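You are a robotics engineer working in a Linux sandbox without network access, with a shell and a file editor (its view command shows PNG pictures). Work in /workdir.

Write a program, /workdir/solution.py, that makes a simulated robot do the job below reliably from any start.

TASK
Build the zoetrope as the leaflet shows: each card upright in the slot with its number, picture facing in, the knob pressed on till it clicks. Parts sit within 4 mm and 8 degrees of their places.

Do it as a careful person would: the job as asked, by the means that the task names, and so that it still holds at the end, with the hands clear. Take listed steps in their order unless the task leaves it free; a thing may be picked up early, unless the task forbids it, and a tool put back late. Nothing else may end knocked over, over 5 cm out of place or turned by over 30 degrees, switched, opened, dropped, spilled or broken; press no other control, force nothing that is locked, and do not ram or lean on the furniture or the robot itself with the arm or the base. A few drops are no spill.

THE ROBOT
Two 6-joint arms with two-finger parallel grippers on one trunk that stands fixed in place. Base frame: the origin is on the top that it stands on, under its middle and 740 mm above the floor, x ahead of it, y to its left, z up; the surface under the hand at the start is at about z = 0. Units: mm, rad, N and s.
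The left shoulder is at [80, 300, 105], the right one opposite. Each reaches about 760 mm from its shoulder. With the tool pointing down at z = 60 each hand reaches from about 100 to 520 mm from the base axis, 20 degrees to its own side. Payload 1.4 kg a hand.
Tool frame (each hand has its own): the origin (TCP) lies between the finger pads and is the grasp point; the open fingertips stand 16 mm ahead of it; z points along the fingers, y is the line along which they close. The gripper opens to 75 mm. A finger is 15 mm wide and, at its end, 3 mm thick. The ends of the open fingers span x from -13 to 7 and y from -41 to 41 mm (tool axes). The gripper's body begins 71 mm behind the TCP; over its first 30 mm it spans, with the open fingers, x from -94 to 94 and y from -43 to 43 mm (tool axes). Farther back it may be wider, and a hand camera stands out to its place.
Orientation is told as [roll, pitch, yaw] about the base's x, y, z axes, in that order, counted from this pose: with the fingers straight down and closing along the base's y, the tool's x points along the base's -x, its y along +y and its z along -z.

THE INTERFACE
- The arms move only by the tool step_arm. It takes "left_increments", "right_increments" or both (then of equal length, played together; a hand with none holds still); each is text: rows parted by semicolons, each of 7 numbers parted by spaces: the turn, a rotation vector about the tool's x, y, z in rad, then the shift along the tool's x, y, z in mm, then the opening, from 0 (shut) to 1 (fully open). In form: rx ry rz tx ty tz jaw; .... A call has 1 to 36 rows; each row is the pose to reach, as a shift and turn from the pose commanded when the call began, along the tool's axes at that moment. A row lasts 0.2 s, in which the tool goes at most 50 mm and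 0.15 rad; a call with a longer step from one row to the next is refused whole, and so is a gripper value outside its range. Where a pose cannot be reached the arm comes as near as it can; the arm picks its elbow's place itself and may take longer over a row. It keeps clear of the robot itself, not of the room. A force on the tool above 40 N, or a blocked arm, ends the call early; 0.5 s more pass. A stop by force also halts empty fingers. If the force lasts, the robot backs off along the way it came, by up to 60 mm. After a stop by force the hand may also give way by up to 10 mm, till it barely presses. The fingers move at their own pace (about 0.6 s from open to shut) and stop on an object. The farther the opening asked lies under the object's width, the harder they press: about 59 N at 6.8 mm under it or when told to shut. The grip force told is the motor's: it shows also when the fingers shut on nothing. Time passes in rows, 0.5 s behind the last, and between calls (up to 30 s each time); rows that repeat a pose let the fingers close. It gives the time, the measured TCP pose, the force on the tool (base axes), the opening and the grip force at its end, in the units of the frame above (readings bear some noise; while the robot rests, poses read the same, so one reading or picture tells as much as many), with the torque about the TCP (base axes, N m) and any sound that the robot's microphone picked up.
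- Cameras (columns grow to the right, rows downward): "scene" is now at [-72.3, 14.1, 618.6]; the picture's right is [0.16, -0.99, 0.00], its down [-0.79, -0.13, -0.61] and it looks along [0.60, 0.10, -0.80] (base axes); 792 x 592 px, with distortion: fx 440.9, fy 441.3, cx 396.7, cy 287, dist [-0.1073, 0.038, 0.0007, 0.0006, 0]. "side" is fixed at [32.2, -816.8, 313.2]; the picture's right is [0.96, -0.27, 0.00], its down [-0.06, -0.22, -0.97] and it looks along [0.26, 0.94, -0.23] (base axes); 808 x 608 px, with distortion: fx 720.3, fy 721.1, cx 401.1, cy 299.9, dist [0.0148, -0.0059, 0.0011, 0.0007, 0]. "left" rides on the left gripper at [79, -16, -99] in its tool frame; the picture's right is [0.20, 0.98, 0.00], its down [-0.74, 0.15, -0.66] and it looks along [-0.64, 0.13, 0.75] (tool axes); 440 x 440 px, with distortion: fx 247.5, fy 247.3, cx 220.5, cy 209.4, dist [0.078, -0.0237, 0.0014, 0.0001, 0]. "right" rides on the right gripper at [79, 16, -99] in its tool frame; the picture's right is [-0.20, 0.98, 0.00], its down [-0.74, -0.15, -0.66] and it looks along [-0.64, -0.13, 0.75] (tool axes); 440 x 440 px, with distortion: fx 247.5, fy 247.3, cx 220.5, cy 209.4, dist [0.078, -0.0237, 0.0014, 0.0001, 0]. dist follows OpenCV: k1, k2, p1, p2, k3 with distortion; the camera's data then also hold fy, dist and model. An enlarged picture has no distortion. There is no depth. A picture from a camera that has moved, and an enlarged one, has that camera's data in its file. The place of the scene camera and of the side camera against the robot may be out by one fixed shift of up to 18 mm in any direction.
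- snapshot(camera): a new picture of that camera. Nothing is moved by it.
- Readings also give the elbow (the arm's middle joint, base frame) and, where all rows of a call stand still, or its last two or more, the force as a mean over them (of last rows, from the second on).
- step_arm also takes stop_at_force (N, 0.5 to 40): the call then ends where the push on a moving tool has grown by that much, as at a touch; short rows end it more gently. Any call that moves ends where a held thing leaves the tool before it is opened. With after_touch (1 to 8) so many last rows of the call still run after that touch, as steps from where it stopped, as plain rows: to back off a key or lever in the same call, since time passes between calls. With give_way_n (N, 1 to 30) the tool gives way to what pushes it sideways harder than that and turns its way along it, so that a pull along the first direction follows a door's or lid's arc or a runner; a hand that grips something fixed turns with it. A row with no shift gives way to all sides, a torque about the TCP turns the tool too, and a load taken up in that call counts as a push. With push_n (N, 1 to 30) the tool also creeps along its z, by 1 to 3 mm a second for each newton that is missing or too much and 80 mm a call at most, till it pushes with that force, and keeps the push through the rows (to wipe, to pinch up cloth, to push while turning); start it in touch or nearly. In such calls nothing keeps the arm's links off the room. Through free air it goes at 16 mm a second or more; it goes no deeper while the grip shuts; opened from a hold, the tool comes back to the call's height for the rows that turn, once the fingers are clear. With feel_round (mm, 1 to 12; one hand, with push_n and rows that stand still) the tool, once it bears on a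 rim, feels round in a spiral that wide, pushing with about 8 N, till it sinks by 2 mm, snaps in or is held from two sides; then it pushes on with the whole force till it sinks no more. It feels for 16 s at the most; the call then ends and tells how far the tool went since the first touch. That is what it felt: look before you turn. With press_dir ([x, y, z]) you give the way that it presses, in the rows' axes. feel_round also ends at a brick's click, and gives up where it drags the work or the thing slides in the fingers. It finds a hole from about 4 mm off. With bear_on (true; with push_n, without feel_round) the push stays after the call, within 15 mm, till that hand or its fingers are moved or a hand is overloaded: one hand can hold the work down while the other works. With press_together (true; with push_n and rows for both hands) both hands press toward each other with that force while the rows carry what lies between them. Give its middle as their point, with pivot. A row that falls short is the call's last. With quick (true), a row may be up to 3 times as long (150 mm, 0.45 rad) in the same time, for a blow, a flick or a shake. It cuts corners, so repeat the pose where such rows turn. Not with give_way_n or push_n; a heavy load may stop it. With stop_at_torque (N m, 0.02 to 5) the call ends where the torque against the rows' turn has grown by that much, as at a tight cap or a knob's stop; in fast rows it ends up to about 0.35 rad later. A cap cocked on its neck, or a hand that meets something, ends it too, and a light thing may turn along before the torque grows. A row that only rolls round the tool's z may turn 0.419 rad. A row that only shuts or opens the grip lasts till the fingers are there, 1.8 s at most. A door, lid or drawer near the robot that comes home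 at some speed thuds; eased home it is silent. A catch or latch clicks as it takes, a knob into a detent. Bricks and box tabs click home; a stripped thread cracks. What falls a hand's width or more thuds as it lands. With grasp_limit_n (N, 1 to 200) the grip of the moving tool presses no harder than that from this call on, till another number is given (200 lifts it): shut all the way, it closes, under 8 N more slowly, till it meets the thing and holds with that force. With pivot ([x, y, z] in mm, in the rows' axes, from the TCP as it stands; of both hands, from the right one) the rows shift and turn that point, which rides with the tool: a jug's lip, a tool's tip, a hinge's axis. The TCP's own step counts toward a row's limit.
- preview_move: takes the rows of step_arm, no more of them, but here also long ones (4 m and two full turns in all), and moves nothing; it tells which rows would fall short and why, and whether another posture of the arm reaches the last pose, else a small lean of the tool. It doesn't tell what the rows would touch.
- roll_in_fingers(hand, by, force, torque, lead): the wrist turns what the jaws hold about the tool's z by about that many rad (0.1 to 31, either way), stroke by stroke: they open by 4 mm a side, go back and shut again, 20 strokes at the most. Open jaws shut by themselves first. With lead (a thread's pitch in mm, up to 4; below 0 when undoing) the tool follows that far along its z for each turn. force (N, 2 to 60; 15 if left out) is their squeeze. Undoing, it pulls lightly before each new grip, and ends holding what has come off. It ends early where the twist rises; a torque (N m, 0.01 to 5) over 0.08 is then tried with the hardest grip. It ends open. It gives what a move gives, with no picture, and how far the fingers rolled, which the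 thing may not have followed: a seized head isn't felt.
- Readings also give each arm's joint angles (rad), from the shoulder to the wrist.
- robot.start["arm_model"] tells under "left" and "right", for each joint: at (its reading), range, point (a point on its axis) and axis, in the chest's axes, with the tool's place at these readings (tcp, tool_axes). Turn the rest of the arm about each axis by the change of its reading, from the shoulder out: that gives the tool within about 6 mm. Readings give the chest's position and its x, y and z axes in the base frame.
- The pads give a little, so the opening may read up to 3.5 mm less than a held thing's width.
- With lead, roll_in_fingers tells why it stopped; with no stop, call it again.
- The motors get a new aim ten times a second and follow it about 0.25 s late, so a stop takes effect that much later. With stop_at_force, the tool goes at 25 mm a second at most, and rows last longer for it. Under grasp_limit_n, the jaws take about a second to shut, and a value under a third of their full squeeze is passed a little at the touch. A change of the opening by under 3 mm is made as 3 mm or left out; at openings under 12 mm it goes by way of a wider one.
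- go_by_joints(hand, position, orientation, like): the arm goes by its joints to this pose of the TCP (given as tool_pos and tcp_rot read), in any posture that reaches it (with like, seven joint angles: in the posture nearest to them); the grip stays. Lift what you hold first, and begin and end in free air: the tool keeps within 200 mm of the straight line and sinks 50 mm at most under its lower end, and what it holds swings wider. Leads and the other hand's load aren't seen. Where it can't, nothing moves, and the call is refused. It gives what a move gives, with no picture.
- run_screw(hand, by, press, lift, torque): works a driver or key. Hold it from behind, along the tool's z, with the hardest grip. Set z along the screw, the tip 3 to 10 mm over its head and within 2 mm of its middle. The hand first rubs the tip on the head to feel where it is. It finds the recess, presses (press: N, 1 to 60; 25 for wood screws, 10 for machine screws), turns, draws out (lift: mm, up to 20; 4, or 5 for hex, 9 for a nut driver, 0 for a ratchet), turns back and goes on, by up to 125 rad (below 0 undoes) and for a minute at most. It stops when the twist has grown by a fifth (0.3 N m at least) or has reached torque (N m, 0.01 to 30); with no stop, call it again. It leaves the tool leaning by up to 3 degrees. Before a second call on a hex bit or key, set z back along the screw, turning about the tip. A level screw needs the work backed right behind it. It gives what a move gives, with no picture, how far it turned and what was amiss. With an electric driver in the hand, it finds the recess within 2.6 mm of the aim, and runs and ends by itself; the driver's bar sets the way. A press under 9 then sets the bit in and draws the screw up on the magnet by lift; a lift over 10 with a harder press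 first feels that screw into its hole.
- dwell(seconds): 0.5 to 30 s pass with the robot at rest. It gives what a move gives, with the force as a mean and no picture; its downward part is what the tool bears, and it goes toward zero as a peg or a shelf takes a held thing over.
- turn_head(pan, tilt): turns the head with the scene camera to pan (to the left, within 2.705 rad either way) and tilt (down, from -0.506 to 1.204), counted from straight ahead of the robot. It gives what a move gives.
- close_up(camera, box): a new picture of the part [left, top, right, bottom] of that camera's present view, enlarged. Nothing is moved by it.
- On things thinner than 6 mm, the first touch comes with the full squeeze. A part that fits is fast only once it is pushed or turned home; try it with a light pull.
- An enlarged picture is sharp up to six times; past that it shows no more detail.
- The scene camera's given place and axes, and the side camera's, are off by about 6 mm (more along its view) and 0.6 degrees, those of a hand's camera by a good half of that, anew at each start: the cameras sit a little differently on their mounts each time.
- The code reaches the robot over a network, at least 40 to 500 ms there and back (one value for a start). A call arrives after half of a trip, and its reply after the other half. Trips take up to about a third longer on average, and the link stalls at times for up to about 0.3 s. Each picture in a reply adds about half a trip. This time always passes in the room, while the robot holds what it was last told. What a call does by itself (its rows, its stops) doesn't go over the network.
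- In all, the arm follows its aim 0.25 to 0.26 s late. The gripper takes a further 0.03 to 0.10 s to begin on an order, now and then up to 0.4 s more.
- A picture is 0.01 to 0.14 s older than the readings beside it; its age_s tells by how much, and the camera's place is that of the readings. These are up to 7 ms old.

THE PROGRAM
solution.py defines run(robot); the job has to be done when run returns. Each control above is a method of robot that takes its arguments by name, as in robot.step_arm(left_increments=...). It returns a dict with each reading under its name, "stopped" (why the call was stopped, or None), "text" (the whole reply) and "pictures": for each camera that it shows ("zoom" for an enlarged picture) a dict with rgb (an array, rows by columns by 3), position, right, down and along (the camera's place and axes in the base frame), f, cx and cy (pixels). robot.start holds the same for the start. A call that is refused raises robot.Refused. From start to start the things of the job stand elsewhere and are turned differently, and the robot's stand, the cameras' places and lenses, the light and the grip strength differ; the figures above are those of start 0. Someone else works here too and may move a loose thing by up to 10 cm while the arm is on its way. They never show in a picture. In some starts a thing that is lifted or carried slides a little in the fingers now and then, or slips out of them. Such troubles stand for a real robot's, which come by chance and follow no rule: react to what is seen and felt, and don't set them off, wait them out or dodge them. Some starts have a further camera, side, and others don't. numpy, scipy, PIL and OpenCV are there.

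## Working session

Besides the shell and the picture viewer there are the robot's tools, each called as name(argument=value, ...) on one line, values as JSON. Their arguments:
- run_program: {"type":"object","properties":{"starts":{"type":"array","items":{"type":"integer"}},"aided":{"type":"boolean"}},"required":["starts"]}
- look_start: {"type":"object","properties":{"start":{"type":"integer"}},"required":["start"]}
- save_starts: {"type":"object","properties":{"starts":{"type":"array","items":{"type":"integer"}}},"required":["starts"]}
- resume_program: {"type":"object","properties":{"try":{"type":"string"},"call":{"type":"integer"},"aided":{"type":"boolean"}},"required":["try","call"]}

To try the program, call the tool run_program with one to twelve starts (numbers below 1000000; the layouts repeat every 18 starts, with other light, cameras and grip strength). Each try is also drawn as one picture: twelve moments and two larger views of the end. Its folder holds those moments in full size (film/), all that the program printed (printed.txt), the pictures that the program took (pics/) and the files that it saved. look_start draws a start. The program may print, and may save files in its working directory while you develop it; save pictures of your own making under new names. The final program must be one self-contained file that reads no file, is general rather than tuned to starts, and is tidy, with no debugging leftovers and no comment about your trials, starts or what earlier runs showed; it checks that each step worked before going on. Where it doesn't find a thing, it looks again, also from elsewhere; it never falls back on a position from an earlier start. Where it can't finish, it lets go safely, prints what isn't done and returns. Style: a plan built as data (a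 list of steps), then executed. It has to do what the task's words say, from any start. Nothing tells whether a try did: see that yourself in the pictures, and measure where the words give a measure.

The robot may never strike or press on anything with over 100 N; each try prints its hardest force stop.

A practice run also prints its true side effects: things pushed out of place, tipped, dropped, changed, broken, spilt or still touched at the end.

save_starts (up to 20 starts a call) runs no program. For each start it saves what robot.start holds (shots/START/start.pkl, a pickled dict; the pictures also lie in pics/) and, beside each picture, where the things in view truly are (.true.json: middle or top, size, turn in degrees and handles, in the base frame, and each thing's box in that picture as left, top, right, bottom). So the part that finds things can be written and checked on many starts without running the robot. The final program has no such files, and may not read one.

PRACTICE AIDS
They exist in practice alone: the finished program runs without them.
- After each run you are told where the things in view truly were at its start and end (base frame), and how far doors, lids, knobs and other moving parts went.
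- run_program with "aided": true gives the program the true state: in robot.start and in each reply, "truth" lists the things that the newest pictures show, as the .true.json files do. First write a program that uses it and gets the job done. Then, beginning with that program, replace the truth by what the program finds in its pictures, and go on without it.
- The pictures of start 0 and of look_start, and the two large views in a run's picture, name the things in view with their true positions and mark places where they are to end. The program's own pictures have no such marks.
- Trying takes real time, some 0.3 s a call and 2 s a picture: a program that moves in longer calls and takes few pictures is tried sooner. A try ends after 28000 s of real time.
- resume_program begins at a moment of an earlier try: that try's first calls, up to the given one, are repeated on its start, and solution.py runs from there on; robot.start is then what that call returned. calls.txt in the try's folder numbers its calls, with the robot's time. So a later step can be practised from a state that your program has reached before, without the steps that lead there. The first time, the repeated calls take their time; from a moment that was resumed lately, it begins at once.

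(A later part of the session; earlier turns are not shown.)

```bash
cd /workdir && ls && cat build.sh && cat devlog.py && wc -l src/* && ls runs | tail -20
```

```text
bak
build.sh
devlog.py
e1.py
e2.py
e3.py
e4.py
ed.py
final.py
ins.py
lg.sh
mont.py
off.py
pics
runs
shots
solution.py
src
start0
t1.py
t10.py
t11.py
t12.py
t13.py
t14.py
t15.py
t16.py
t17.py
t18.py
t19.py
t2.py
t20.py
t3.py
t4.py
t40.py
t41.py
t5.py
t6.py
t7.py
t8.py
t9.py
v
x1.py
x2.py
x3.py
x4.py
x5.py
x6.py
xlib.py
#!/bin/bash
# usage: build.sh [python line appended]
cd /workdir; cat src/a_kin.py src/b_view.py src/c_fit.py src/d_kit.py src/e_belief.py src/f_rig.py src/g_eyes.py src/g_find.py src/h_plan.py src/i_job.py > final.py
if [ "$1" = final ]; then cp final.py solution.py; else (cat final.py devlog.py; echo "$1") > solution.py; fi
python3 -c "exec(open('final.py').read())"
python3 lint.py


import os, pickle, time, traceback
np.set_printoptions(precision=1, suppress=True, linewidth=220)
LOG = open('log.txt', 'a'); CALLS = [0]; T0 = time.time(); os.makedirs('dbg', exist_ok=True); TRUTH = []
def log(*a): LOG.write(' '.join(map(str, ('%3d' % CALLS[0], *a))) + '\n'); LOG.flush()
_print = print
def print(*a): _print(str(a[0])[:110]); log('PRINT', *a)
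def show(T): return '%s r%s' % (T[:3, 3], np.degrees(rotvec(T[:3, :3])))
class Counted:
    def __init__(s, r): s.__dict__['r'] = r
    def __getattr__(s, k):
        v = getattr(s.r, k)
        if k in ('start', 'Refused'): return v
        def f(**kw):
            CALLS[0] += 1
            if os.path.exists('/workdir/STOP') or os.path.exists('STOP'): raise SystemError('stopped by hand')
            try: out = v(**kw)
            except s.r.Refused as e:
                log('REFUSED', k, e); raise
            if out.get('truth'): TRUTH[:] = out['truth']
            if out.get('stopped'): log('STOPPED', out['stopped'])
            known = ('left_', 'right_', 'left joints', 'right joints', 'chest', 'head pan', 'time_s', 'truth')
            extra = [l for l in out.get('text', '').split('\n') if l.strip() and not l.startswith(known)]
            if extra and k not in ('snapshot', 'close_up'): log('TEXT', ' | '.join(extra)[:400], [key for key in out if not key.startswith(known)])
            return out
        return f
def wrapm(cls, name):
    old = getattr(cls, name)
    def deco(f): setattr(cls, name, lambda s, *a, **k: f(old, s, *a, **k))
    return deco
@wrapm(Rig, 'drive')
def _(old, s, side, path, *a, **k):
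    q0 = s.belief.joints[side]; t = time.time(); t0 = s.reply['time_s']; P = lambda q: forward(side, q)[:3, 3]
    old(s, side, path, *a, **k)
    log(' drive', side, 'by', P(path[-1]) - P(q0), 'short', P(path[-1]) - P(s.belief.joints[side]), 'dq', (path[-1] - s.belief.joints[side]) * 1000, 'F', s.reply[side + '_ft_force'], 'w', s.arms[side].width, '%.1fs' % (time.time() - t))
DROPS = {}
@wrapm(Rig, 'travel')
def _(old, s, side, T, *a, **k):
    arm = s.arms[side]
    if arm.held not in DROPS: return old(s, side, T, *a, **k)
    share = DROPS.pop(arm.held); send = s.send
    def dropping(hand, poses, **o):
        if hand != side: return send(hand, poses, **o)
        k0 = max(1, min(30, int(share * (len(poses) - 4)))); log('DROPPING', arm.held, k0, len(poses)); count = [0]
        def row(T):
            count[0] += 1; arm.jaw = arm.width + 8 if k0 < count[0] <= k0 + 2 else 0; return Arm.row(arm, T)
        arm.row = row
        try: send(side, poses[:k0 + 3] + [poses[:k0 + 3][-1]] * 3, **o)
        finally: del arm.row; arm.jaw = 0
        raise Trouble('dropped on purpose')
    s.send = dropping
    try: old(s, side, T, *a, **k)
    finally: del s.send
@wrapm(Finder, 'look_closer')
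def _(old, s, name):
    ok = old(s, name); report('CLOSER %s' % ok, s, name); return ok
def report(tag, s, name):
    T = s.at(name); c = apply(T, PARTS[name].shape.middle)
    tr = min(TRUTH, key=lambda t: math.dist(t['centre'], c), default=None)
    log(tag, name, c, 'tilt %.0f yaw %.0f' % (math.degrees(tilt(T)), math.degrees(bearing(T[:3, 0]))), *((tr['name'], c - tr['centre'], tr['tilt'], tr['yaw']) if tr and math.dist(tr['centre'], c) < 25 else ()))
@wrapm(Rig, 'grip')
def _(old, s, side, jaw, **k):
    old(s, side, jaw, **k); log(' grip', side, jaw, '->', s.arms[side].width, s.reply[side + '_grasp_force'])
@wrapm(Eyes, 'picture')
def _(old, s, *a, **k):
    v = old(s, *a, **k); v.n = CALLS[0]; v.dbg = v.rgb[..., ::-1].copy(); cv2.imwrite('dbg/%03d.jpg' % v.n, v.dbg)
    pickle.dump((dict(rgb=cv2.imencode('.jpg', v.rgb, [1, 97, cv2.IMWRITE_JPEG_SAMPLING_FACTOR, cv2.IMWRITE_JPEG_SAMPLING_FACTOR_444])[1], f=v.f[0], fy=v.f[1], cx=v.c[0], cy=v.c[1]), v.camera, state_of(s)), open('dbg/%03d.pkl' % v.n, 'wb'))
    return v
def state_of(s):
    b = s.belief
    return dict(belief=dict(parent=dict(b.parent), place=dict(b.place), rows=dict(b.rows), joints=dict(b.joints), offsets={k: v.copy() for k, v in b.offsets.items()}, P=b.P.copy()),
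                arms={k: {n: v for n, v in vars(a).items() if n != 'camera'} for k, a in s.arms.items()}, shapes=list(b.shape), calls=CALLS[0],
                rest={k: v for k, v in vars(s).items() if k not in ('robot', 'belief', 'arms', 'at', 'reply', 'variation')})
def shape_named(n):
    return PARTS[n].shape if n in PARTS else dict(board=BOARD, holder=HOLDER, peg=PEG, leaflet=LEAFLET).get(n.split()[0])
def restore(s, st):
    vars(s.belief).update(st['belief']); vars(s).update(st.get('rest', {}))
    for k, a in st['arms'].items(): vars(s.arms[k]).update(a)
    s.belief.shape = {n: shape_named(n) for n in st['shapes'] if shape_named(n)}
@wrapm(Eyes, 'match')
def _(old, s, view, name, shape, *a, **k):
    t = time.time(); out = old(s, view, name, shape, *a, **k); m = out[0]; tag = '  see' + ('+' if a or k else '')
    if m is None: log(tag, view.camera, name, 'nothing')
    else:
        R = s.at(name)[:3, :3]
        log(tag, view.camera, name, 'score %.2f/%.2f n %d sur %.1f' % (m.score, m.closure, m.count, m.surprise), 'step', R @ m.step[3:], np.degrees(R @ m.step[:3]), '%.2fs' % (time.time() - t))
        if hasattr(view, 'dbg'):
            e = shape.outline(inv(m.M)[:3, 3]); uv = image_edges(view, m.M, *e[:3])[1][s.visibility(view.camera, name, shape)(m.M, e[0])]
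            for p in uv[view.shows(uv)]: cv2.circle(view.dbg, tuple(np.round(p * 8).astype(int)), 6, (0, 255, 0) if m.score > .36 else (255, 0, 0), -1, cv2.LINE_AA, 3)
            cv2.imwrite('dbg/%03d.jpg' % view.n, view.dbg)
    return out
@wrapm(Builder, 'misfit')
def _(old, s, name, goal):
    T = inv(goal) @ s.at(name)
    log(' rel', name, show(T if name in CARDS else T @ spun(-bearing(T[:3, 0]))), '%.2f' % s.belief.deviation('disc' if name in CARDS else 'stand', name)); return old(s, name, goal)
@wrapm(Handler, 'pick')
def _(old, s, name, g):
    if g: log('PICK', name, g.side, 'edges' * bool(g.by_edges), 'cost %.1f lean %.0f' % (g.cost, math.degrees(math.pi - tilt(g.tool))), 'at', s.at(name)[:3, 3], 'q', s.belief.joints_for(g.side, s.at(name) @ (other_way_up(name) if g.turned_over else np.eye(4)) @ g.tool), 'to', g.goal[:3, 3], s.belief.joints_for(g.side, g.goal @ g.tool))
    old(s, name, g); log(' in hand', show(g.tool @ s.belief.place[name]))
@wrapm(Handler, 'drag')
def _(old, s, g):
    log('DRAG', g.name, g.side, 'cost %.1f' % g.cost, 'at', apply(g.tool, FINGERTIP.mean(0)), 'by', (g.goal - s.at(g.name))[:3, 3], 'tool z', (s.at(g.name) @ g.tool)[:3, 2]); old(s, g)
@wrapm(Builder, 'skew')
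def _(old, s, name):
    v = old(s, name); log(' skew' if v < 0.8 else 'SKEW', name, '%.2f' % v, show(inv(SLOTS[name]) @ s.belief.place[name])); return v
@wrapm(Planner, 'meeting')
def _(old, s, name, cases):
    t = time.process_time(); g = old(s, name, cases); log('MEET', name, g and (g.side, round(g.cost, 1), show(g.goal)), '%.0fs' % (time.process_time() - t)); return g
@wrapm(Builder, 'turn_disc')
def _(old, s, a): log('TURN', round(math.degrees(a))); old(s, a)
@wrapm(Finder, 'settle')
def _(old, s, find):
    old(s, find); name = find.name; report('REFOUND %s %.2f' % (find.view.camera, find.score) if name in s.last_seen else 'FOUND', s, name)
TOP = False; NOTIP = [0]; PULL = []
@wrapm(Builder, 'tip_back')
def _(old, s, name): log('TIP', name, 'bearing %.0f' % math.degrees(bearing(s.slot(name)[:3, 0]))); old(s, name)
@wrapm(Handler, 'put_down')
def _(old, s, side, goal): log('PUTDOWN', side, s.arms[side].held, goal[:3, 3]); old(s, side, goal)
@wrapm(Builder, 'bear_down')
def _(old, s, side, name):
    log('BEAR', side, s.arms[side].held, 'tilt %.0f' % math.degrees(math.pi - tilt(s.at(side))))
    if not (TOP and s.arms[side].held): old(s, side, name)
def save(rig, tag): pickle.dump(state_of(rig), open(f'state_{tag}.pkl', 'wb')); log('SAVED', tag, 'real %.0f sim %.0f cpu %.0f' % (time.time() - T0, rig.reply['time_s'], time.process_time()))
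RESUME, FIRST, LAST, SKIP = None, 0, 99, ()
_carry_out, _run = carry_out, run
def carry_out(b, step):
    if step not in PLAN: return _carry_out(b, step)
    k = PLAN.index(step)
    if k == 0 and RESUME:
        st = pickle.load(open(RESUME, 'rb')); restore(b, st); b.read(b.robot.start); CALLS[0] = st.get('calls', 0)
    if not FIRST <= k <= LAST or k in SKIP: return True
    ok = _carry_out(b, step); save(b, k); return ok
def run(robot):
    log('CWD', os.getcwd()); TRUTH.extend(robot.start.get('truth') or [])
    try: _run(Counted(robot)); log('END')
    except Exception: log('CRASH', traceback.format_exc())
   147 src/a_kin.py
   246 src/b_view.py
   107 src/c_fit.py
   251 src/d_kit.py
   113 src/e_belief.py
   262 src/f_rig.py
   155 src/g_eyes.py
   335 src/g_find.py
   315 src/h_plan.py
   686 src/i_job.py
  2617 total
026_start56
026_start57
026_start58
026_start60
026_start64
026_start65
027_start13
027_start58
027_start60
027_start64
028_start59
028_start62
028_start66
028_start67
028_start68
028_start69
028_start70
028_start71
029_start59
030_start59
```

```bash
cd /workdir && cat src/i_job.py | head -520
```

```text
# ---------------------------------------------------------------- taking and putting down

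LIGHT_GRIP, GRIP_FORCE, FULL_GRIP = 8, 40, 200


class Handler(Planner):
    """Picks parts up and lets them go, and gets back to a safe state after trouble."""

    def lose(self, name, why):
        side = self.holder(name)
        if side:
            self.arms[side].held = None
            self.belief.attach(name, "board")
        self.belief.shape.pop(name, None)
        self.last_seen[name] = self.at(name)[:3, 3]
        raise Trouble(f"the {name} {why}")

    def miss(self, name, why):
        """Gives up on a part's place, unless it is in a hand, where `recover` checks on it."""
        if self.holder(name):
            raise Trouble(f"the {name} {why}")
        self.lose(name, why)

    def rise(self, side, height, **options):
        """Lifts a hand, and at least far enough for it and its load to be off the spindle."""
        held = self.arms[side].held
        spindle = self.spindle_over(self.at(held)[:3, 3] if held else apply(self.at(side), PAD))
        self.line(side, raised(self.at(side), max(height, spindle + 14)), **options)

    def stand_by(self, side, busy):
        self.watch_from(other(side), apply(self.at("stand"), EZ * 110), busy)

    def reach_round(self, grasp, seen_by):
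        """Brings the open fingers round a part, by sight. False if the part isn't there."""
        name, side, fingers = grasp.name, grasp.side, hand_shape(grasp.opening)
        _, across, ahead = (self.at(name) @ grasp.tool)[:3, :3].T
        away = -ahead if self.holder(name) else unit(EZ - across[2] * across)

        def over(height):
            T = self.at(name) @ grasp.tool
            return frame(None, away * (height + np.clip(0.7 - self.headroom([(T, fingers)]), 0, 2.5))) @ T

        pads = apply(over(0), PAD)
        body = apply(self.at(name), np.vstack([circle(PARTS[name].width / 2, z) for z in (0, PARTS[name].height)]))
        clear = max(((body - pads) @ away).max(), self.spindle_over(pads)) + 11
        self.travel(side, over(clear + 18), grasp.opening)
        idle = max(self.reply[side + "_ft_force"][2], 0)
        for stage in range(5):
            if name not in self.look(side, *seen_by, frame_by=None if "disc" in seen_by else apply(self.at(name), PARTS[name].shape.cloud)):
                return False
            miss = (np.abs(apply(inv(self.at(side)) @ over(0), PAD) - PAD) / (2.0, 1.5, 3.0 if grasp.width == CARD_THICK else 1.3)).max()
            last = stage == 4 or self.reply[side + "_ft_force"][2] > idle + 9
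            if miss < 1 + 1.5 * last:
                return True
            if last or self.headroom([(over(0), fingers)]) < -1:
                raise Trouble(f"the fingers don't get round the {name} that way")
            if stage:
                self.line(side, over(0), pace=12 if miss > 5 else 5, free=False)
            elif self.belief.deviation(side, name) < 2.5:
                self.line(side, over(clear), over(0), pace=14, free=False)
            else:
                self.line(side, over(clear), pace=14)

    def reach_for(self, grasp):
        name = grasp.name
        if not self.reach_round(grasp, ["disc", name] if self.belief.parent[name] == "disc" else [name, "board"]):
            self.miss(name, "is not where it was")

    def take(self, grasp):
        """Shuts a hand on a part."""
        name, side, belief = grasp.name, grasp.side, self.belief
        self.reach_for(grasp)
        for press in (2, 0.5, -1):
            if grasp.by_edges:
                self.line(side, raised(self.at(name) @ grasp.tool, -press), pace=3, free=False, rest=2)
            self.grip(side, 0, grasp_limit_n=LIGHT_GRIP if grasp.by_edges else GRIP_FORCE)
            if self.arms[side].width < grasp.width + 0.5:
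                break
        if abs(self.arms[side].width + 1.2 - grasp.width) > min(3, grasp.width / 2):
            self.miss(name, "was missed")
        giver, self.arms[side].held, self.arms[side].held_width = self.holder(name), name, grasp.width
        belief.attach(name, side)
        belief.loosen(name, doubt_of(0.04, 1.0) * (6 if grasp.by_edges else 1))
        if giver:
            self.open_hand(giver)

    def pick(self, name, grasp):
        side = grasp.side
        if grasp.turned_over:
            self.belief.shift(name, other_way_up(name))
        self.failed_grasps.append((side, self.at(name) @ grasp.tool))
        self.stand_by(side, [raised(T, rise) @ grasp.tool for T, rise in ((self.at(name), 0), (self.at(name), 60), (grasp.goal, 100), (grasp.goal, 0))])
        self.take(grasp)
        low = self.at(side)
        self.rise(side, 30, pace=14, free=False, rest=0)
        self.check_hold(side)
        if grasp.width != CARD_THICK and not self.look(side, name):
            self.line(side, raised(low, 2), pace=10, free=False)
            self.lose(name, "doesn't show in the fingers")
        self.failed_grasps.pop()
        self.spare_room = SPARE_ROOM

    def drag(self, grasp):
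        """Draws a part along under the fingertips; where it ends has to be seen afresh."""
        name, side = grasp.name, grasp.side
        shift = (grasp.goal - self.at(name))[:3, 3]
        self.failed_grasps.append((side, self.at(name) @ grasp.tool))
        self.park(other(side))
        self.reach_for(grasp)
        start = raised(self.at(name) @ grasp.tool, -4)
        self.last_seen[name] = self.at(name)[:3, 3] + shift
        if name in CARDS:
            tip, foot = (apply(self.at(name), X)[:, 2].min() for X in (apply(grasp.tool, FINGERTIP), ANY_CARD.cloud))
            shift[2] -= min(tip - foot - CARD_THICK, 7)
        self.line(side, start, frame(None, shift) @ start, pace=4, free=False)
        self.rise(side, 45, pace=14, free=False)

    def pick_or_drag(self, name, grasp):
        """Picks a part up, unless there is no grasp or only an awkward one and it can be drawn into the open."""
        awkward = not grasp or grasp.cost > (17 if name in CARDS else 27)
        drag = awkward and self.belief.parent[name] != "stand" and self.choose_drag(name)
        if drag:
            self.drag(drag)
        elif grasp:
            self.pick(name, grasp)
        else:
            self.last_seen[name], self.spare_room = self.at(name)[:3, 3], self.spare_room - 3
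            self.withdraw()
            raise Trouble(f"the {name} lies where no hand can take it")

    def hand_over(self, name, cases):
        """Passes a part to the other hand, which takes it by its top. If that can't be, it is laid in the open to be taken anew."""
        giver, grasp = self.holder(name), self.meeting(name, cases)
        if not grasp:
            return self.set_aside(giver)
        self.park(grasp.side)
        self.travel(giver, self.hand_for(giver, grasp.goal))
        self.belief.loosen(name, self.slippage(name))
        for camera in (giver, "scene"):
            self.look(camera, name)
        self.take(grasp)
        self.line(giver, self.at(giver) @ BACK, pace=14, free=False)
        self.check_hold(grasp.side)
        self.park(giver)

    def check_hold(self, side):
        arm = self.arms[side]
        if arm.width < 0.6 * arm.held_width - 0.8:
            self.lose(arm.held, "is not in the fingers")

    def hand_for(self, side, goal):
        return goal @ inv(self.belief.place[self.arms[side].held])

    def carry(self, side, *goals, **options):
        self.line(side, *(self.hand_for(side, goal) for goal in goals), **options)

    def open_hand(self, side):
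        self.arms[side].held = None
        self.grip(side, min(self.arms[side].width + 13, FULL_OPENING))

    def let_go(self, side, parent, T, doubt):
        self.belief.put(self.arms[side].held, parent, T, doubt)
        self.open_hand(side)
        self.rise(side, 30, pace=20, rest=1, free=False)

    def put_down(self, side, goal):
        name = self.arms[side].held
        self.travel(side, self.hand_for(side, raised(goal, 28)))
        self.check_hold(side)
        self.sight(self.take_bearings(side), name, 0.5)
        self.look("scene", name)
        self.carry(side, raised(goal, 14), raised(goal, -1 - min(self.belief.deviation("board", name), 4)), pace=7, free=False)
        self.let_go(side, "board", inv(self.at("board")) @ goal, doubt_of(0.03, 4))
        if not self.look(side, name):
            self.lose(name, "didn't stay where it was put")

    def set_aside(self, side):
        """Puts a held part down on a free spot, in the way that it rests best."""
        name = self.arms[side].held
        hanging = DOWN @ self.belief.place[name][:3, :3]
        resting = [rot(EY * s * math.pi / 2) for s in (-1, 1)] if name in CARDS else [np.eye(3)]
        for R, spot in product((*resting, hanging), self.free_spots(name)):
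            grasp = self.choose(name, self.lying_at(name, spot, R))
            if grasp:
                return self.put_down(side, grasp.goal)
        raise Trouble(f"there is no room to put the {name} down")

    def fetch(self, name, goals):
        """Gets a part into a hand in a way that suits one of the goals, and gives that grasp."""
        for _ in range(6):
            if name in self.last_seen:
                self.find(name)
            side, grasp = self.holder(name), self.choose(name, goals)
            if not side:
                detour = not grasp and self.detour(name, goals)
                self.pick_or_drag(name, grasp or detour or self.choose_any(name))
                if self.holder(name) and grasp:
                    return grasp
                if self.holder(name) and detour:
                    self.put_down(detour.side, detour.goal)
            elif grasp:
                return grasp
            elif self.arms[side].held_width == STEM:
                places = [goals] + [self.lying_at(name, spot) for spot in self.free_spots(name)]
                self.hand_over(name, [(place, None, self.rater([name])) for place in places])
            else:
                self.set_aside(side)
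        raise Trouble(f"the {name} won't lie so that it can be taken")

    def recover(self):
        """Opens empty fingers and draws back a hand that is among the things, so that a step can begin again."""
        for side in sorted(SIDES, key=lambda side: bool(self.arms[side].held)):
            arm = self.arms[side]
            with suppress(Trouble):
                if arm.held:
                    self.check_hold(side)
            with suppress(Trouble, self.robot.Refused):
                if not arm.held and arm.jaw == 0:
                    self.open_hand(side)
                self.ease_off(side)
                if math.dist(*(self.at(hand)[:3, 3] for hand in SIDES)) < 80:
                    self.line(side, self.at(side) @ BACK, pace=14, free=False)
                elif self.room(side, self.belief.joints[side], self.obstacles([arm.held]), arm.width) < 25:
                    self.rise(side, 35, pace=14, free=False)
            with suppress(self.robot.Refused):
                if not arm.in_step:
                    self.take_aim(side)

    def free_hands(self):
        for side in SIDES:
            if self.arms[side].held:
                self.set_aside(side)

    def withdraw(self):
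        for side in sorted(SIDES, key=lambda side: -self.at(side)[2, 3]):
            with suppress(Trouble):
                self.park(side)
        for side in SIDES:
            self.park(side)


# ---------------------------------------------------------------- the steps

MOUTH = DISC_TOP - SLOT_FLOOR
IN_SLOT, ON_SEAT = doubt_of((0.04, 0.04, 0.02), (0.3, 1.2, 1.0)), doubt_of((0.01, 0.01, 0.05), (0.3, 0.3, 2.5))


class Builder(Handler):
    """The steps of the job. Each checks its result, and can be run again after trouble."""

    def __init__(self, robot):
        super().__init__(robot)
        self.disturbed = set()

    def wake(self):
        """Clears the view, and finds how each hand's camera sits by its own fingers."""
        for side, arm in self.arms.items():
            self.take_aim(side, 40)
            for jaw in (FULL_OPENING, 16):
                if jaw != arm.jaw:
                    self.park(side, jaw=jaw)
                self.sight(self.picture(side, apply(self.at(side), hand_shape(arm.width).rows[:, :3]), 10), side, 0.45)

    def calibrate(self):
        """Ties each arm to the board by a look at the stand."""
        point, cloud = apply(self.at("stand"), EZ * 110), self.obstacles(["board"])

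        def cost(side, T):
            return self.strain(side, T, FULL_OPENING, cloud) + max(130 - T[2, 3], 0) + 250 / math.dist(T[:3, 3], point)

        for side in SIDES:
            self.travel_to_best(self.viewpoints([side], point, (-0.6, 0, 0.6), (0.45, 0.6), (270, 330, 400, 470)), cost)
            if "stand" not in self.look(side, "stand", "board"):
                raise Trouble(f"the {side} camera doesn't see the stand")

    def find_parts(self):
        chart = self.chart("scene")
        for name in ("disc", "ring", "collar", "sleeve", "knob", "washer"):
            if name not in self.belief.shape:
                self.find(name, chart)
                chart = self.chart("scene") if PARTS[name].patch > 50 else chart

    def misfit(self, name, goal):
        """How far a part's foot is off a goal, in the goal's axes."""
        return (inv(goal) @ self.at(name))[:3, 3]

    def fell_into_place(self, name, parent, T, doubt):
        """Whether a part that went missing over its place is seen in it."""
        if name not in self.last_seen or math.dist(self.last_seen[name][:2], (self.at(parent) @ T)[:2, 3]) > 10:
            return False
        self.belief.put(name, parent, T, doubt, PARTS[name].shape)
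        for camera in CAMERAS:
            view = self.view_of(camera, parent, name)
            if self.sight(view, parent) and self.sight(view, name, 0.65):
                del self.last_seen[name]
                return True
        del self.belief.shape[name]
        return False

    # The parts on the spindle

    def on_spindle(self, turn, height, aside=0.0):
        return self.at("stand") @ frame(rot(EZ * turn), EZ * height + aside)

    def seat_of(self, name):
        return raised(spun(bearing(self.belief.between("stand", name)[0][:3, 0])), PARTS[name].seat)

    def gauge(self, name, side, wide=False):
        """Where a part's foot is against the stand's, seen from two or three sides."""
        X = apply(self.at(name), PARTS[name].shape.cloud * ((0.4, 0.4, 1) if name == "ring" else 1))
        X = np.vstack([X, apply(self.at("stand"), np.outer((0 if name == "disc" else 90, SPINDLE_TIP), EZ))])
        below, seen = STACK[2 - (wide and name == "ring"):STACK.index(name)], False
        for camera in (other(side), "scene", side) if name == "ring" else (side, other(side), "scene"):
            if seen and self.belief.deviation("stand", name) < 0.45 + 0.5 * wide:
                break
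            view = self.view_of(camera, "stand", *below, name, frame_by=None if wide else X)
            *_, fit = (self.sight(view, thing) for thing in ("stand", *below, name))
            if not fit and name == "ring" and self.holder(name) not in (None, camera) and self.in_view(view, name) > 0.25:
                self.belief.loosen(side + " wrist", 2 * Belief.DRIFT)
                fit = self.sight(view, name, 0.55)
            seen |= bool(fit)
        if not seen:
            self.miss(name, "is not to be seen at the spindle")
        return self.misfit(name, self.at("stand"))

    def lower_onto_spindle(self, name):
        """Fetches a part and takes it down the spindle as far as the hand has room. Gives that hand."""
        part = PARTS[name]
        spokes = bearing(self.belief.place["disc"][:3, 0]) + np.arange(3) * part.period
        turns = spokes if name == "ring" else [bearing(turn[:3, 0]) for turn in ROUND]
        grasp = self.fetch(name, [self.on_spindle(turn, part.seat) for turn in turns])
        side, turn, entry = grasp.side, bearing((inv(self.at("stand")) @ grasp.goal)[:3, 0]), SPINDLE_TIP - part.recess
        self.travel(side, self.hand_for(side, self.on_spindle(turn, SPINDLE_TIP + 20)))
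        self.stand_by(side, [self.hand_for(side, grasp.goal)])
        self.check_hold(side)
        self.belief.loosen(name, doubt_of(0.02, 0.5))
        self.gauge(name, side, wide=True)
        inside, aside = max(entry - 10, part.seat + 3), np.zeros(3)
        for attempt in range(5):
            for _ in range(4):
                self.carry(side, self.on_spindle(turn, entry + 3, aside), pace=7, rest=2)
                if norm((self.gauge(name, side) - aside)[:2]) < 1.0:
                    break
            self.carry(side, self.on_spindle(turn, inside, aside), pace=3.5, free=False, rest=1 + 2 * bool(attempt), press=min(attempt, 2) * 1.5)
            off = self.gauge(name, side)
            if norm(off[:2]) > 5:
                raise Trouble(f"the {name} slid past the spindle")
            if off[2] < max(entry - 5, inside + 3):
                break
            aside = -1.5 * unit(off * (1, 1, 0)) if attempt == 1 else rot(EZ * 2 * math.pi / 3) @ aside
        else:
            raise Trouble(f"the {name} doesn't go on the spindle")
        low = max(part.seat + 3, SPINDLE_TIP - free_length(name, inv(self.belief.place[name])))
        if inside - low > 45:
            self.carry(side, self.on_spindle(turn, low + 25), pace=14, free=False, rest=1)
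            self.gauge(name, side)
        self.carry(side, self.on_spindle(turn, low), pace=8, free=False)
        return side

    def seated(self, name):
        """Whether a part on the spindle is down on its seat all round."""
        for camera in sorted(SIDES, key=lambda side: math.dist(self.at(side)[:2, 3], self.at(name)[:2, 3])):
            height = self.gauge(name, camera, wide=True)[2] - PARTS[name].seat
            if -5 < height < 2.8 - tilt(self.belief.place[name]) * PARTS[name].patch / 2:
                return True
            for part in STACK[2:STACK.index(name)] + [name]:
                self.belief.loosen(part, ON_SEAT)
        return False

    def check_seat(self, name):
        if not self.seated(name):
            raise Trouble(f"the {name} is not down on its seat")

    def thread(self, name):
        if not self.fell_into_place(name, "stand", self.seat_of(name), ON_SEAT):
            side = self.lower_onto_spindle(name)
            self.let_go(side, "stand", self.seat_of(name), ON_SEAT)
        self.check_seat(name)

    def clicked(self):
        return "snap" in self.heard or "click" in self.heard

    def bear_down(self, side, name):
        """Presses a part ever harder, till it clicks or the hand slides on it, and eases off."""
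        home = raised(self.at(side), PARTS[name].seat - self.misfit(name, self.at("stand"))[2])
        q = self.belief.joints_for(side, home)
        with suppress(Trouble):
            for press in np.arange(2, 15, 1.5):
                force, sunk = norm(self.reply[side + "_ft_force"]), home[2, 3] - self.at(side)[2, 3]
                if not self.clicked() and force < 33 and sunk < 3 + force / 5:
                    self.drive(side, [q], free=False, press=press, start=q)
        with suppress(Trouble):
            self.line(side, raised(self.at(side), 1.5), free=False)
        self.belief.loosen("stand", doubt_of((0, 0, 0.03), (1.5, 1.5, 0)))

    def press_top(self, name):
        pose, top = self.at(name), EZ * PARTS[name].height
        grasp = self.choose_touch(name, (grasp for side in self.empty_hands() for grasp in presses_on(name, side, pose, [top])))
        self.failed_grasps.append((grasp.side, pose @ grasp.tool))
        self.stand_by(grasp.side, [pose @ grasp.tool])
        self.reach_for(grasp)
        self.bear_down(grasp.side, name)
        self.rise(grasp.side, 30, pace=14, free=False)

    def press_on(self, name):
        """Presses a part on as it is held, and if it slides in the fingers before it clicks, from above."""
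        loose = self.belief.parent[name] != "stand" or name in self.last_seen
        if loose and not self.fell_into_place(name, "stand", raised(self.seat_of(name), 3), ON_SEAT):
            self.heard = ""
            side = self.lower_onto_spindle(name)
            self.grip(side, 0, grasp_limit_n=FULL_GRIP)
            self.bear_down(side, name)
            self.let_go(side, "stand", raised(self.seat_of(name), 3 * (not self.clicked())), ON_SEAT)
        if not self.clicked():
            self.press_top(name)
        self.check_seat(name)
        if not self.clicked():
            raise Trouble(f"the {name} didn't click")

    # The cards

    def cards_in_disc(self):
        off = {name: inv(SLOTS[name]) @ self.belief.place[name] for name in CARDS if self.belief.parent[name] == "disc"}
        return [name for name, T in off.items() if name not in self.last_seen and T.diagonal().min() > 0.75 and norm(T[:3, 3]) < 15]

    def turn_disc(self, angle):
        """Turns the disc by its hub."""
        for _ in range(6):
            if abs(angle) < 0.14:
                return
            stroke, rate = angle / math.ceil(abs(angle) / 2.2), self.rater([arm.held for arm in self.arms.values()])
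            grasps = [Grasp("disc", side, turn @ grip_frame(30, lean)) for side, lean, turn in product(self.empty_hands(), LEANS[3:12], ROUND)]
            for stroke in (stroke, stroke / 2, stroke / 4):
                grasp = cheapest(replace(g, cost=sum(rate(g, self.at("disc") @ spun(a), 95) for a in (0, stroke))) for g in grasps)
                if grasp and grasp.cost < 14:
                    break
            if not grasp:
                break
            side, tool = grasp.side, grasp.tool
            self.stand_by(side, [self.at("disc") @ spun(a) @ tool for a in (0, stroke, stroke / 2)])
            if not self.reach_round(grasp, ["disc", "sleeve"]):
                break
            self.grip(side, 0, grasp_limit_n=15)
            start = self.belief.place["disc"]
            self.line(side, *(self.at("disc") @ spun(a) @ tool for a in np.linspace(0, stroke, 12)[1:]), pace=38, free=False, rest=2)
            self.grip(side, grasp.opening)
            self.belief.shift("disc", spun(stroke), doubt_of((0.003, 0.003, 0.06), 0))
            self.look(side, "disc", "sleeve")
            self.line(side, raised(self.at("disc") @ tool, 85), pace=25, rest=1, free=False)
            self.look(side, "disc", "sleeve")
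            angle = wrap(angle - bearing((inv(start) @ self.belief.place["disc"])[:3, 0]))
        raise Trouble("the disc can't be turned")

    def bring_slot_round(self, name):
        """Turns the disc, unless a card goes in easily as it stands, so that it and the next few do. False if no turn helps."""
        count, grasp = len(ROUND), self.choose(name, [self.slot(name)])
        if grasp and grasp.cost < 8:
            return True
        grasps = [self.choose(name, *case) for case in self.turnings(name)]
        costs = np.array([grasp.cost if grasp else math.inf for grasp in grasps])
        easy = costs < costs.min() + 2.0
        if easy.any() and costs[0] > costs.min() + 3.5:
            def run_of(k):
                following = [(k - 2 * step) % count for step in range(min(4, len(CARDS) - CARDS.index(name)))]
                return np.cumprod(easy[following]).sum() - 0.02 * np.minimum(costs[following], 20).sum() - 0.02 * min(k, count - k)
            self.turn_disc(wrap(max(range(count), key=run_of) * 2 * math.pi / count))
        return easy.any()

    def fetch_card(self, name):
        """Gets a card into a hand by its top, and its slot within that hand's reach."""
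        for _ in range(8):
            if name in self.last_seen:
                self.find(name)
            held = self.holder(name) and Grasp(name, self.holder(name), inv(self.belief.place[name]))
            if not (held and (held.by_edges or apply(held.tool, PAD)[2] < 35)) and self.bring_slot_round(name):
                break
            if held:
                self.hand_over(name, self.turnings(name))
            else:
                self.pick_or_drag(name, self.choose_any(name))
        else:
            raise Trouble(f"the {name} can't be got hold of")
        grasp = self.choose(name, [self.slot(name)])
        if not grasp:
            raise Trouble(f"the slot of the {name} is out of reach")
        if self.holder(name):
            self.stand_by(grasp.side, [raised(grasp.goal, rise) @ grasp.tool for rise in (100, 0)])
        else:
            self.pick(name, grasp)
        return grasp.side

    def see_cards(self, names, spin, least_facing=0.2):
        """Looks at the disc and some cards with every camera, those that face a card first. Gives the cards that are plainly missing."""
        self.belief.loosen("disc", doubt_of((0.002, 0.002, spin), 0))
        views = [self.view_of(camera, "disc", *names) for camera in CAMERAS]
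        views, missing = [view for view in views if self.sight(view, "disc")], []
        for name in names:
            worth = {view: self.facing(view.camera, name) * self.in_view(view, name) ** 2 for view in views}
            useful, fit = [view for view in views if self.facing(view.camera, name) >= least_facing], 0.0
            for view in sorted(useful, key=worth.get, reverse=True):
                fit = max(fit, self.sight(view, name, 0.45, may_have_moved=fit < 0.7))
            if not fit and any(self.in_view(view, name) > 0.6 for view in useful):
                missing.append(name)
        return missing

    def insert(self, name):
        self.disturbed |= {card for card in CARDS if math.dist(SLOTS[card][:3, 3], SLOTS[name][:3, 3]) < 2.5 * CARD_WIDTH}
        side, belief = self.fetch_card(name), self.belief

        def near(out, up):
            return self.slot(name) @ frame(None, (out, 0, up))

        def gauge(spin):
            self.check_hold(side)
            belief.loosen(name, 0.05 * self.slippage(name))
            self.see_cards([name], spin)
            return self.misfit(name, self.slot(name))
```

```bash
cd /workdir && sed -n 520,700p src/i_job.py
```

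```text
        self.travel(side, self.hand_for(side, near(24, MOUTH + 20)))
        self.stand_by(side, [self.hand_for(side, near(0, 0))])
        self.check_hold(side)
        belief.loosen(name, self.slippage(name))
        if self.see_cards([name], 0.02, 0):
            raise Trouble(f"the {name} is not to be seen at its slot")
        way = [near(7, MOUTH + 4)]
        for _ in range(3):
            for _ in range(4):
                self.carry(side, *way, near(0, MOUTH + 2.5), pace=7, rest=2)
                way, off = [], gauge(0.01)
                if norm(off[:2]) > 4.5:
                    raise Trouble(f"the {name} is not over its slot")
                if (np.abs(off[:2]) < (1.2, 0.9)).all():
                    break
            self.carry(side, near(0, 0.5), pace=2.5, free=False, rest=1)
            height = gauge(0.04)[2]
            if 4 < height < MOUTH - 2:
                self.carry(side, near(0, 0.5), pace=2.5, free=False, rest=3, press=1)
                height = gauge(0.04)[2]
            if height < 4:
                return self.let_go(side, "disc", SLOTS[name], IN_SLOT)
            way = [raised(self.at(name), 3)]
        raise Trouble(f"the {name} doesn't go into its slot")

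    def skew(self, name):
        """How far a card in the disc is from standing right, as a share of what will pass."""
        corners = block([0], (-CARD_WIDTH / 2, CARD_WIDTH / 2), (0, CARD_HEIGHT))
        return np.abs((apply(inv(SLOTS[name]) @ self.belief.place[name], corners) - corners) / (6.0, 3.4, 3.0)).max()

    def suspects(self, names):
        """Those of some cards that seem askew in their slots, and those that seem to be gone."""
        for name in names:
            self.belief.put(name, "disc", SLOTS[name], IN_SLOT)
        missing = self.see_cards(names, 0.03) if names else []
        return [name for name in names if self.skew(name) > 1], missing

    def askew_cards(self):
        """Looks at the cards that a hand has been near, and from close by at any that seem wrong. Gives those that are askew."""
        askew, missing = self.suspects([name for name in self.cards_in_disc() if name in self.disturbed])
        self.disturbed = {*askew, *missing}
        for name in askew + missing:
            with suppress(Trouble):
                self.go_to_see(name)
            askew, missing = self.suspects([name])
            if missing:
                self.lose(name, "is not in its slot")
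            if not askew:
                self.disturbed.remove(name)
        return sorted(self.disturbed)

    def room_over_slot(self, name):
        others = [apply(self.belief.place[card], PARTS[card].shape.cloud) for card in self.cards_in_disc() if card != name]
        return min((gap([(SLOTS[name], PARTS[name].shape)], cloud, 1.0) for cloud in others), default=1.0)

    def stand_cards(self, *names):
        """Stands some cards in their slots, and stands up again any that are pushed askew."""
        for _ in range(len(names) + 4):
            for name in names:
                self.fell_into_place(name, "disc", SLOTS[name], IN_SLOT)
            wrong = self.askew_cards() + [name for name in names if name not in self.cards_in_disc()]
            if not wrong:
                return
            self.insert(max(wrong, key=lambda name: (self.room_over_slot(name), bool(self.holder(name)))))
        raise Trouble("the cards don't stay upright")

    def tip_back(self, name):
        """Pushes the top of a card that leans outward till it is upright."""
        grasp = self.choose_touch(name, (grasp for side in self.empty_hands() for grasp in nudges_of(name, side)))
        side = grasp.side
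        self.failed_grasps.append((side, self.at("disc") @ grasp.tool))
        self.stand_by(side, [self.at("disc") @ grasp.tool])
        if not self.reach_round(grasp, ["disc"]):
            raise Trouble(f"the disc is not to be seen from over the {name}")
        start = self.at("disc") @ grasp.tool
        self.line(side, frame(None, -(NUDGE + 1) * self.slot(name)[:3, 0]) @ start, pace=2, free=False, rest=2)
        self.line(side, start, raised(start, 35), pace=10, free=False, rest=1)
        self.failed_grasps.pop()

    def check_cards(self):
        """Sees that all cards are in their slots and that none leans outward, where the ring would land on it."""
        for _ in range(6):
            for side in sorted(SIDES, key=lambda side: -math.dist(self.at(side)[:2, 3], self.at("stand")[:2, 3])):
                self.stand_by(side, [self.at(side)])
            self.disturbed = set(CARDS)
            if self.askew_cards() or self.cards_in_disc() != CARDS:
                self.stand_cards(*CARDS)
                continue
            leaning = [name for name in CARDS if (inv(SLOTS[name]) @ self.belief.place[name])[0, 2] > 0.032]
            if not leaning:
                return
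            for name in leaning:
                self.tip_back(name)
        raise Trouble("the cards don't stay upright")

    def cap_cards(self, name):
        """Puts the ring over the cards' tops. If they have held it up, it is laid aside while they are seen to again."""
        if name in self.last_seen and not self.fell_into_place(name, "stand", self.seat_of(name), ON_SEAT):
            self.find(name)
        if self.belief.parent[name] == "stand" and self.seated(name):
            return
        if math.dist(self.at(name)[:2, 3], self.at("stand")[:2, 3]) < PARTS[name].patch:
            self.disturbed = set(CARDS)
            self.fetch(name, [self.on_spindle(bearing(turn[:3, 0]), PARTS[name].seat) for turn in ROUND])
        if self.disturbed:
            self.free_hands()
            self.check_cards()
        self.thread(name)

    def check_whole(self):
        self.disturbed = set(CARDS)
        wrong = self.askew_cards()
        wrong += [name for name in ("disc", "ring", "knob") if abs(self.gauge(name, "left", wide=True)[2] - PARTS[name].seat) > 3]
        if wrong:
            raise Trouble(f"out of place: {', '.join(wrong)}")


# ---------------------------------------------------------------- the plan

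@dataclass(frozen=True)
class Step:
    aim: str
    action: callable
    arguments: tuple = ()
    attempts: int = 8
    made_up_later: bool = False


PLAN = [
    Step("clear the view and check the hands' cameras", Builder.wake),
    Step("find the stand and the board", Builder.find_board),
    Step("find and read the cards", Builder.find_cards),
    Step("find the other parts", Builder.find_parts),
    Step("look at the stand with each hand", Builder.calibrate),
    *(Step(f"put the {name} on the spindle", Builder.thread, (name,)) for name in ("collar", "disc", "sleeve")),
    *(Step(f"stand {name} in its slot", Builder.stand_cards, (name,), attempts=5, made_up_later=True) for name in CARDS),
    Step("see that all the cards stand upright in their slots", Builder.check_cards),
    Step("put the ring over the cards", Builder.cap_cards, ("ring",)),
    Step("put the washer on the spindle", Builder.thread, ("washer",)),
    Step("press the knob on till it clicks", Builder.press_on, ("knob",)),
    Step("check the finished zoetrope", Builder.check_whole, attempts=2),
]
LET_GO = Step("put down what the hands hold", Builder.free_hands, attempts=4)
WITHDRAW = Step("take the hands clear", Builder.withdraw, attempts=4)


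def carry_out(builder, step):
    for _ in range(step.attempts):
        try:
            step.action(builder, *step.arguments)
            return True
        except (Trouble, builder.robot.Refused) as trouble:
            print(f"{step.aim}: {trouble}")
            builder.recover()
    return False


def run(robot):
    builder = Builder(robot)
    for k, step in enumerate(PLAN):
        if not carry_out(builder, step):
            carry_out(builder, LET_GO)
            if not step.made_up_later:
                print("Not done: " + "; ".join(step.aim for step in PLAN[k:]))
                break
    carry_out(builder, WITHDRAW)
```

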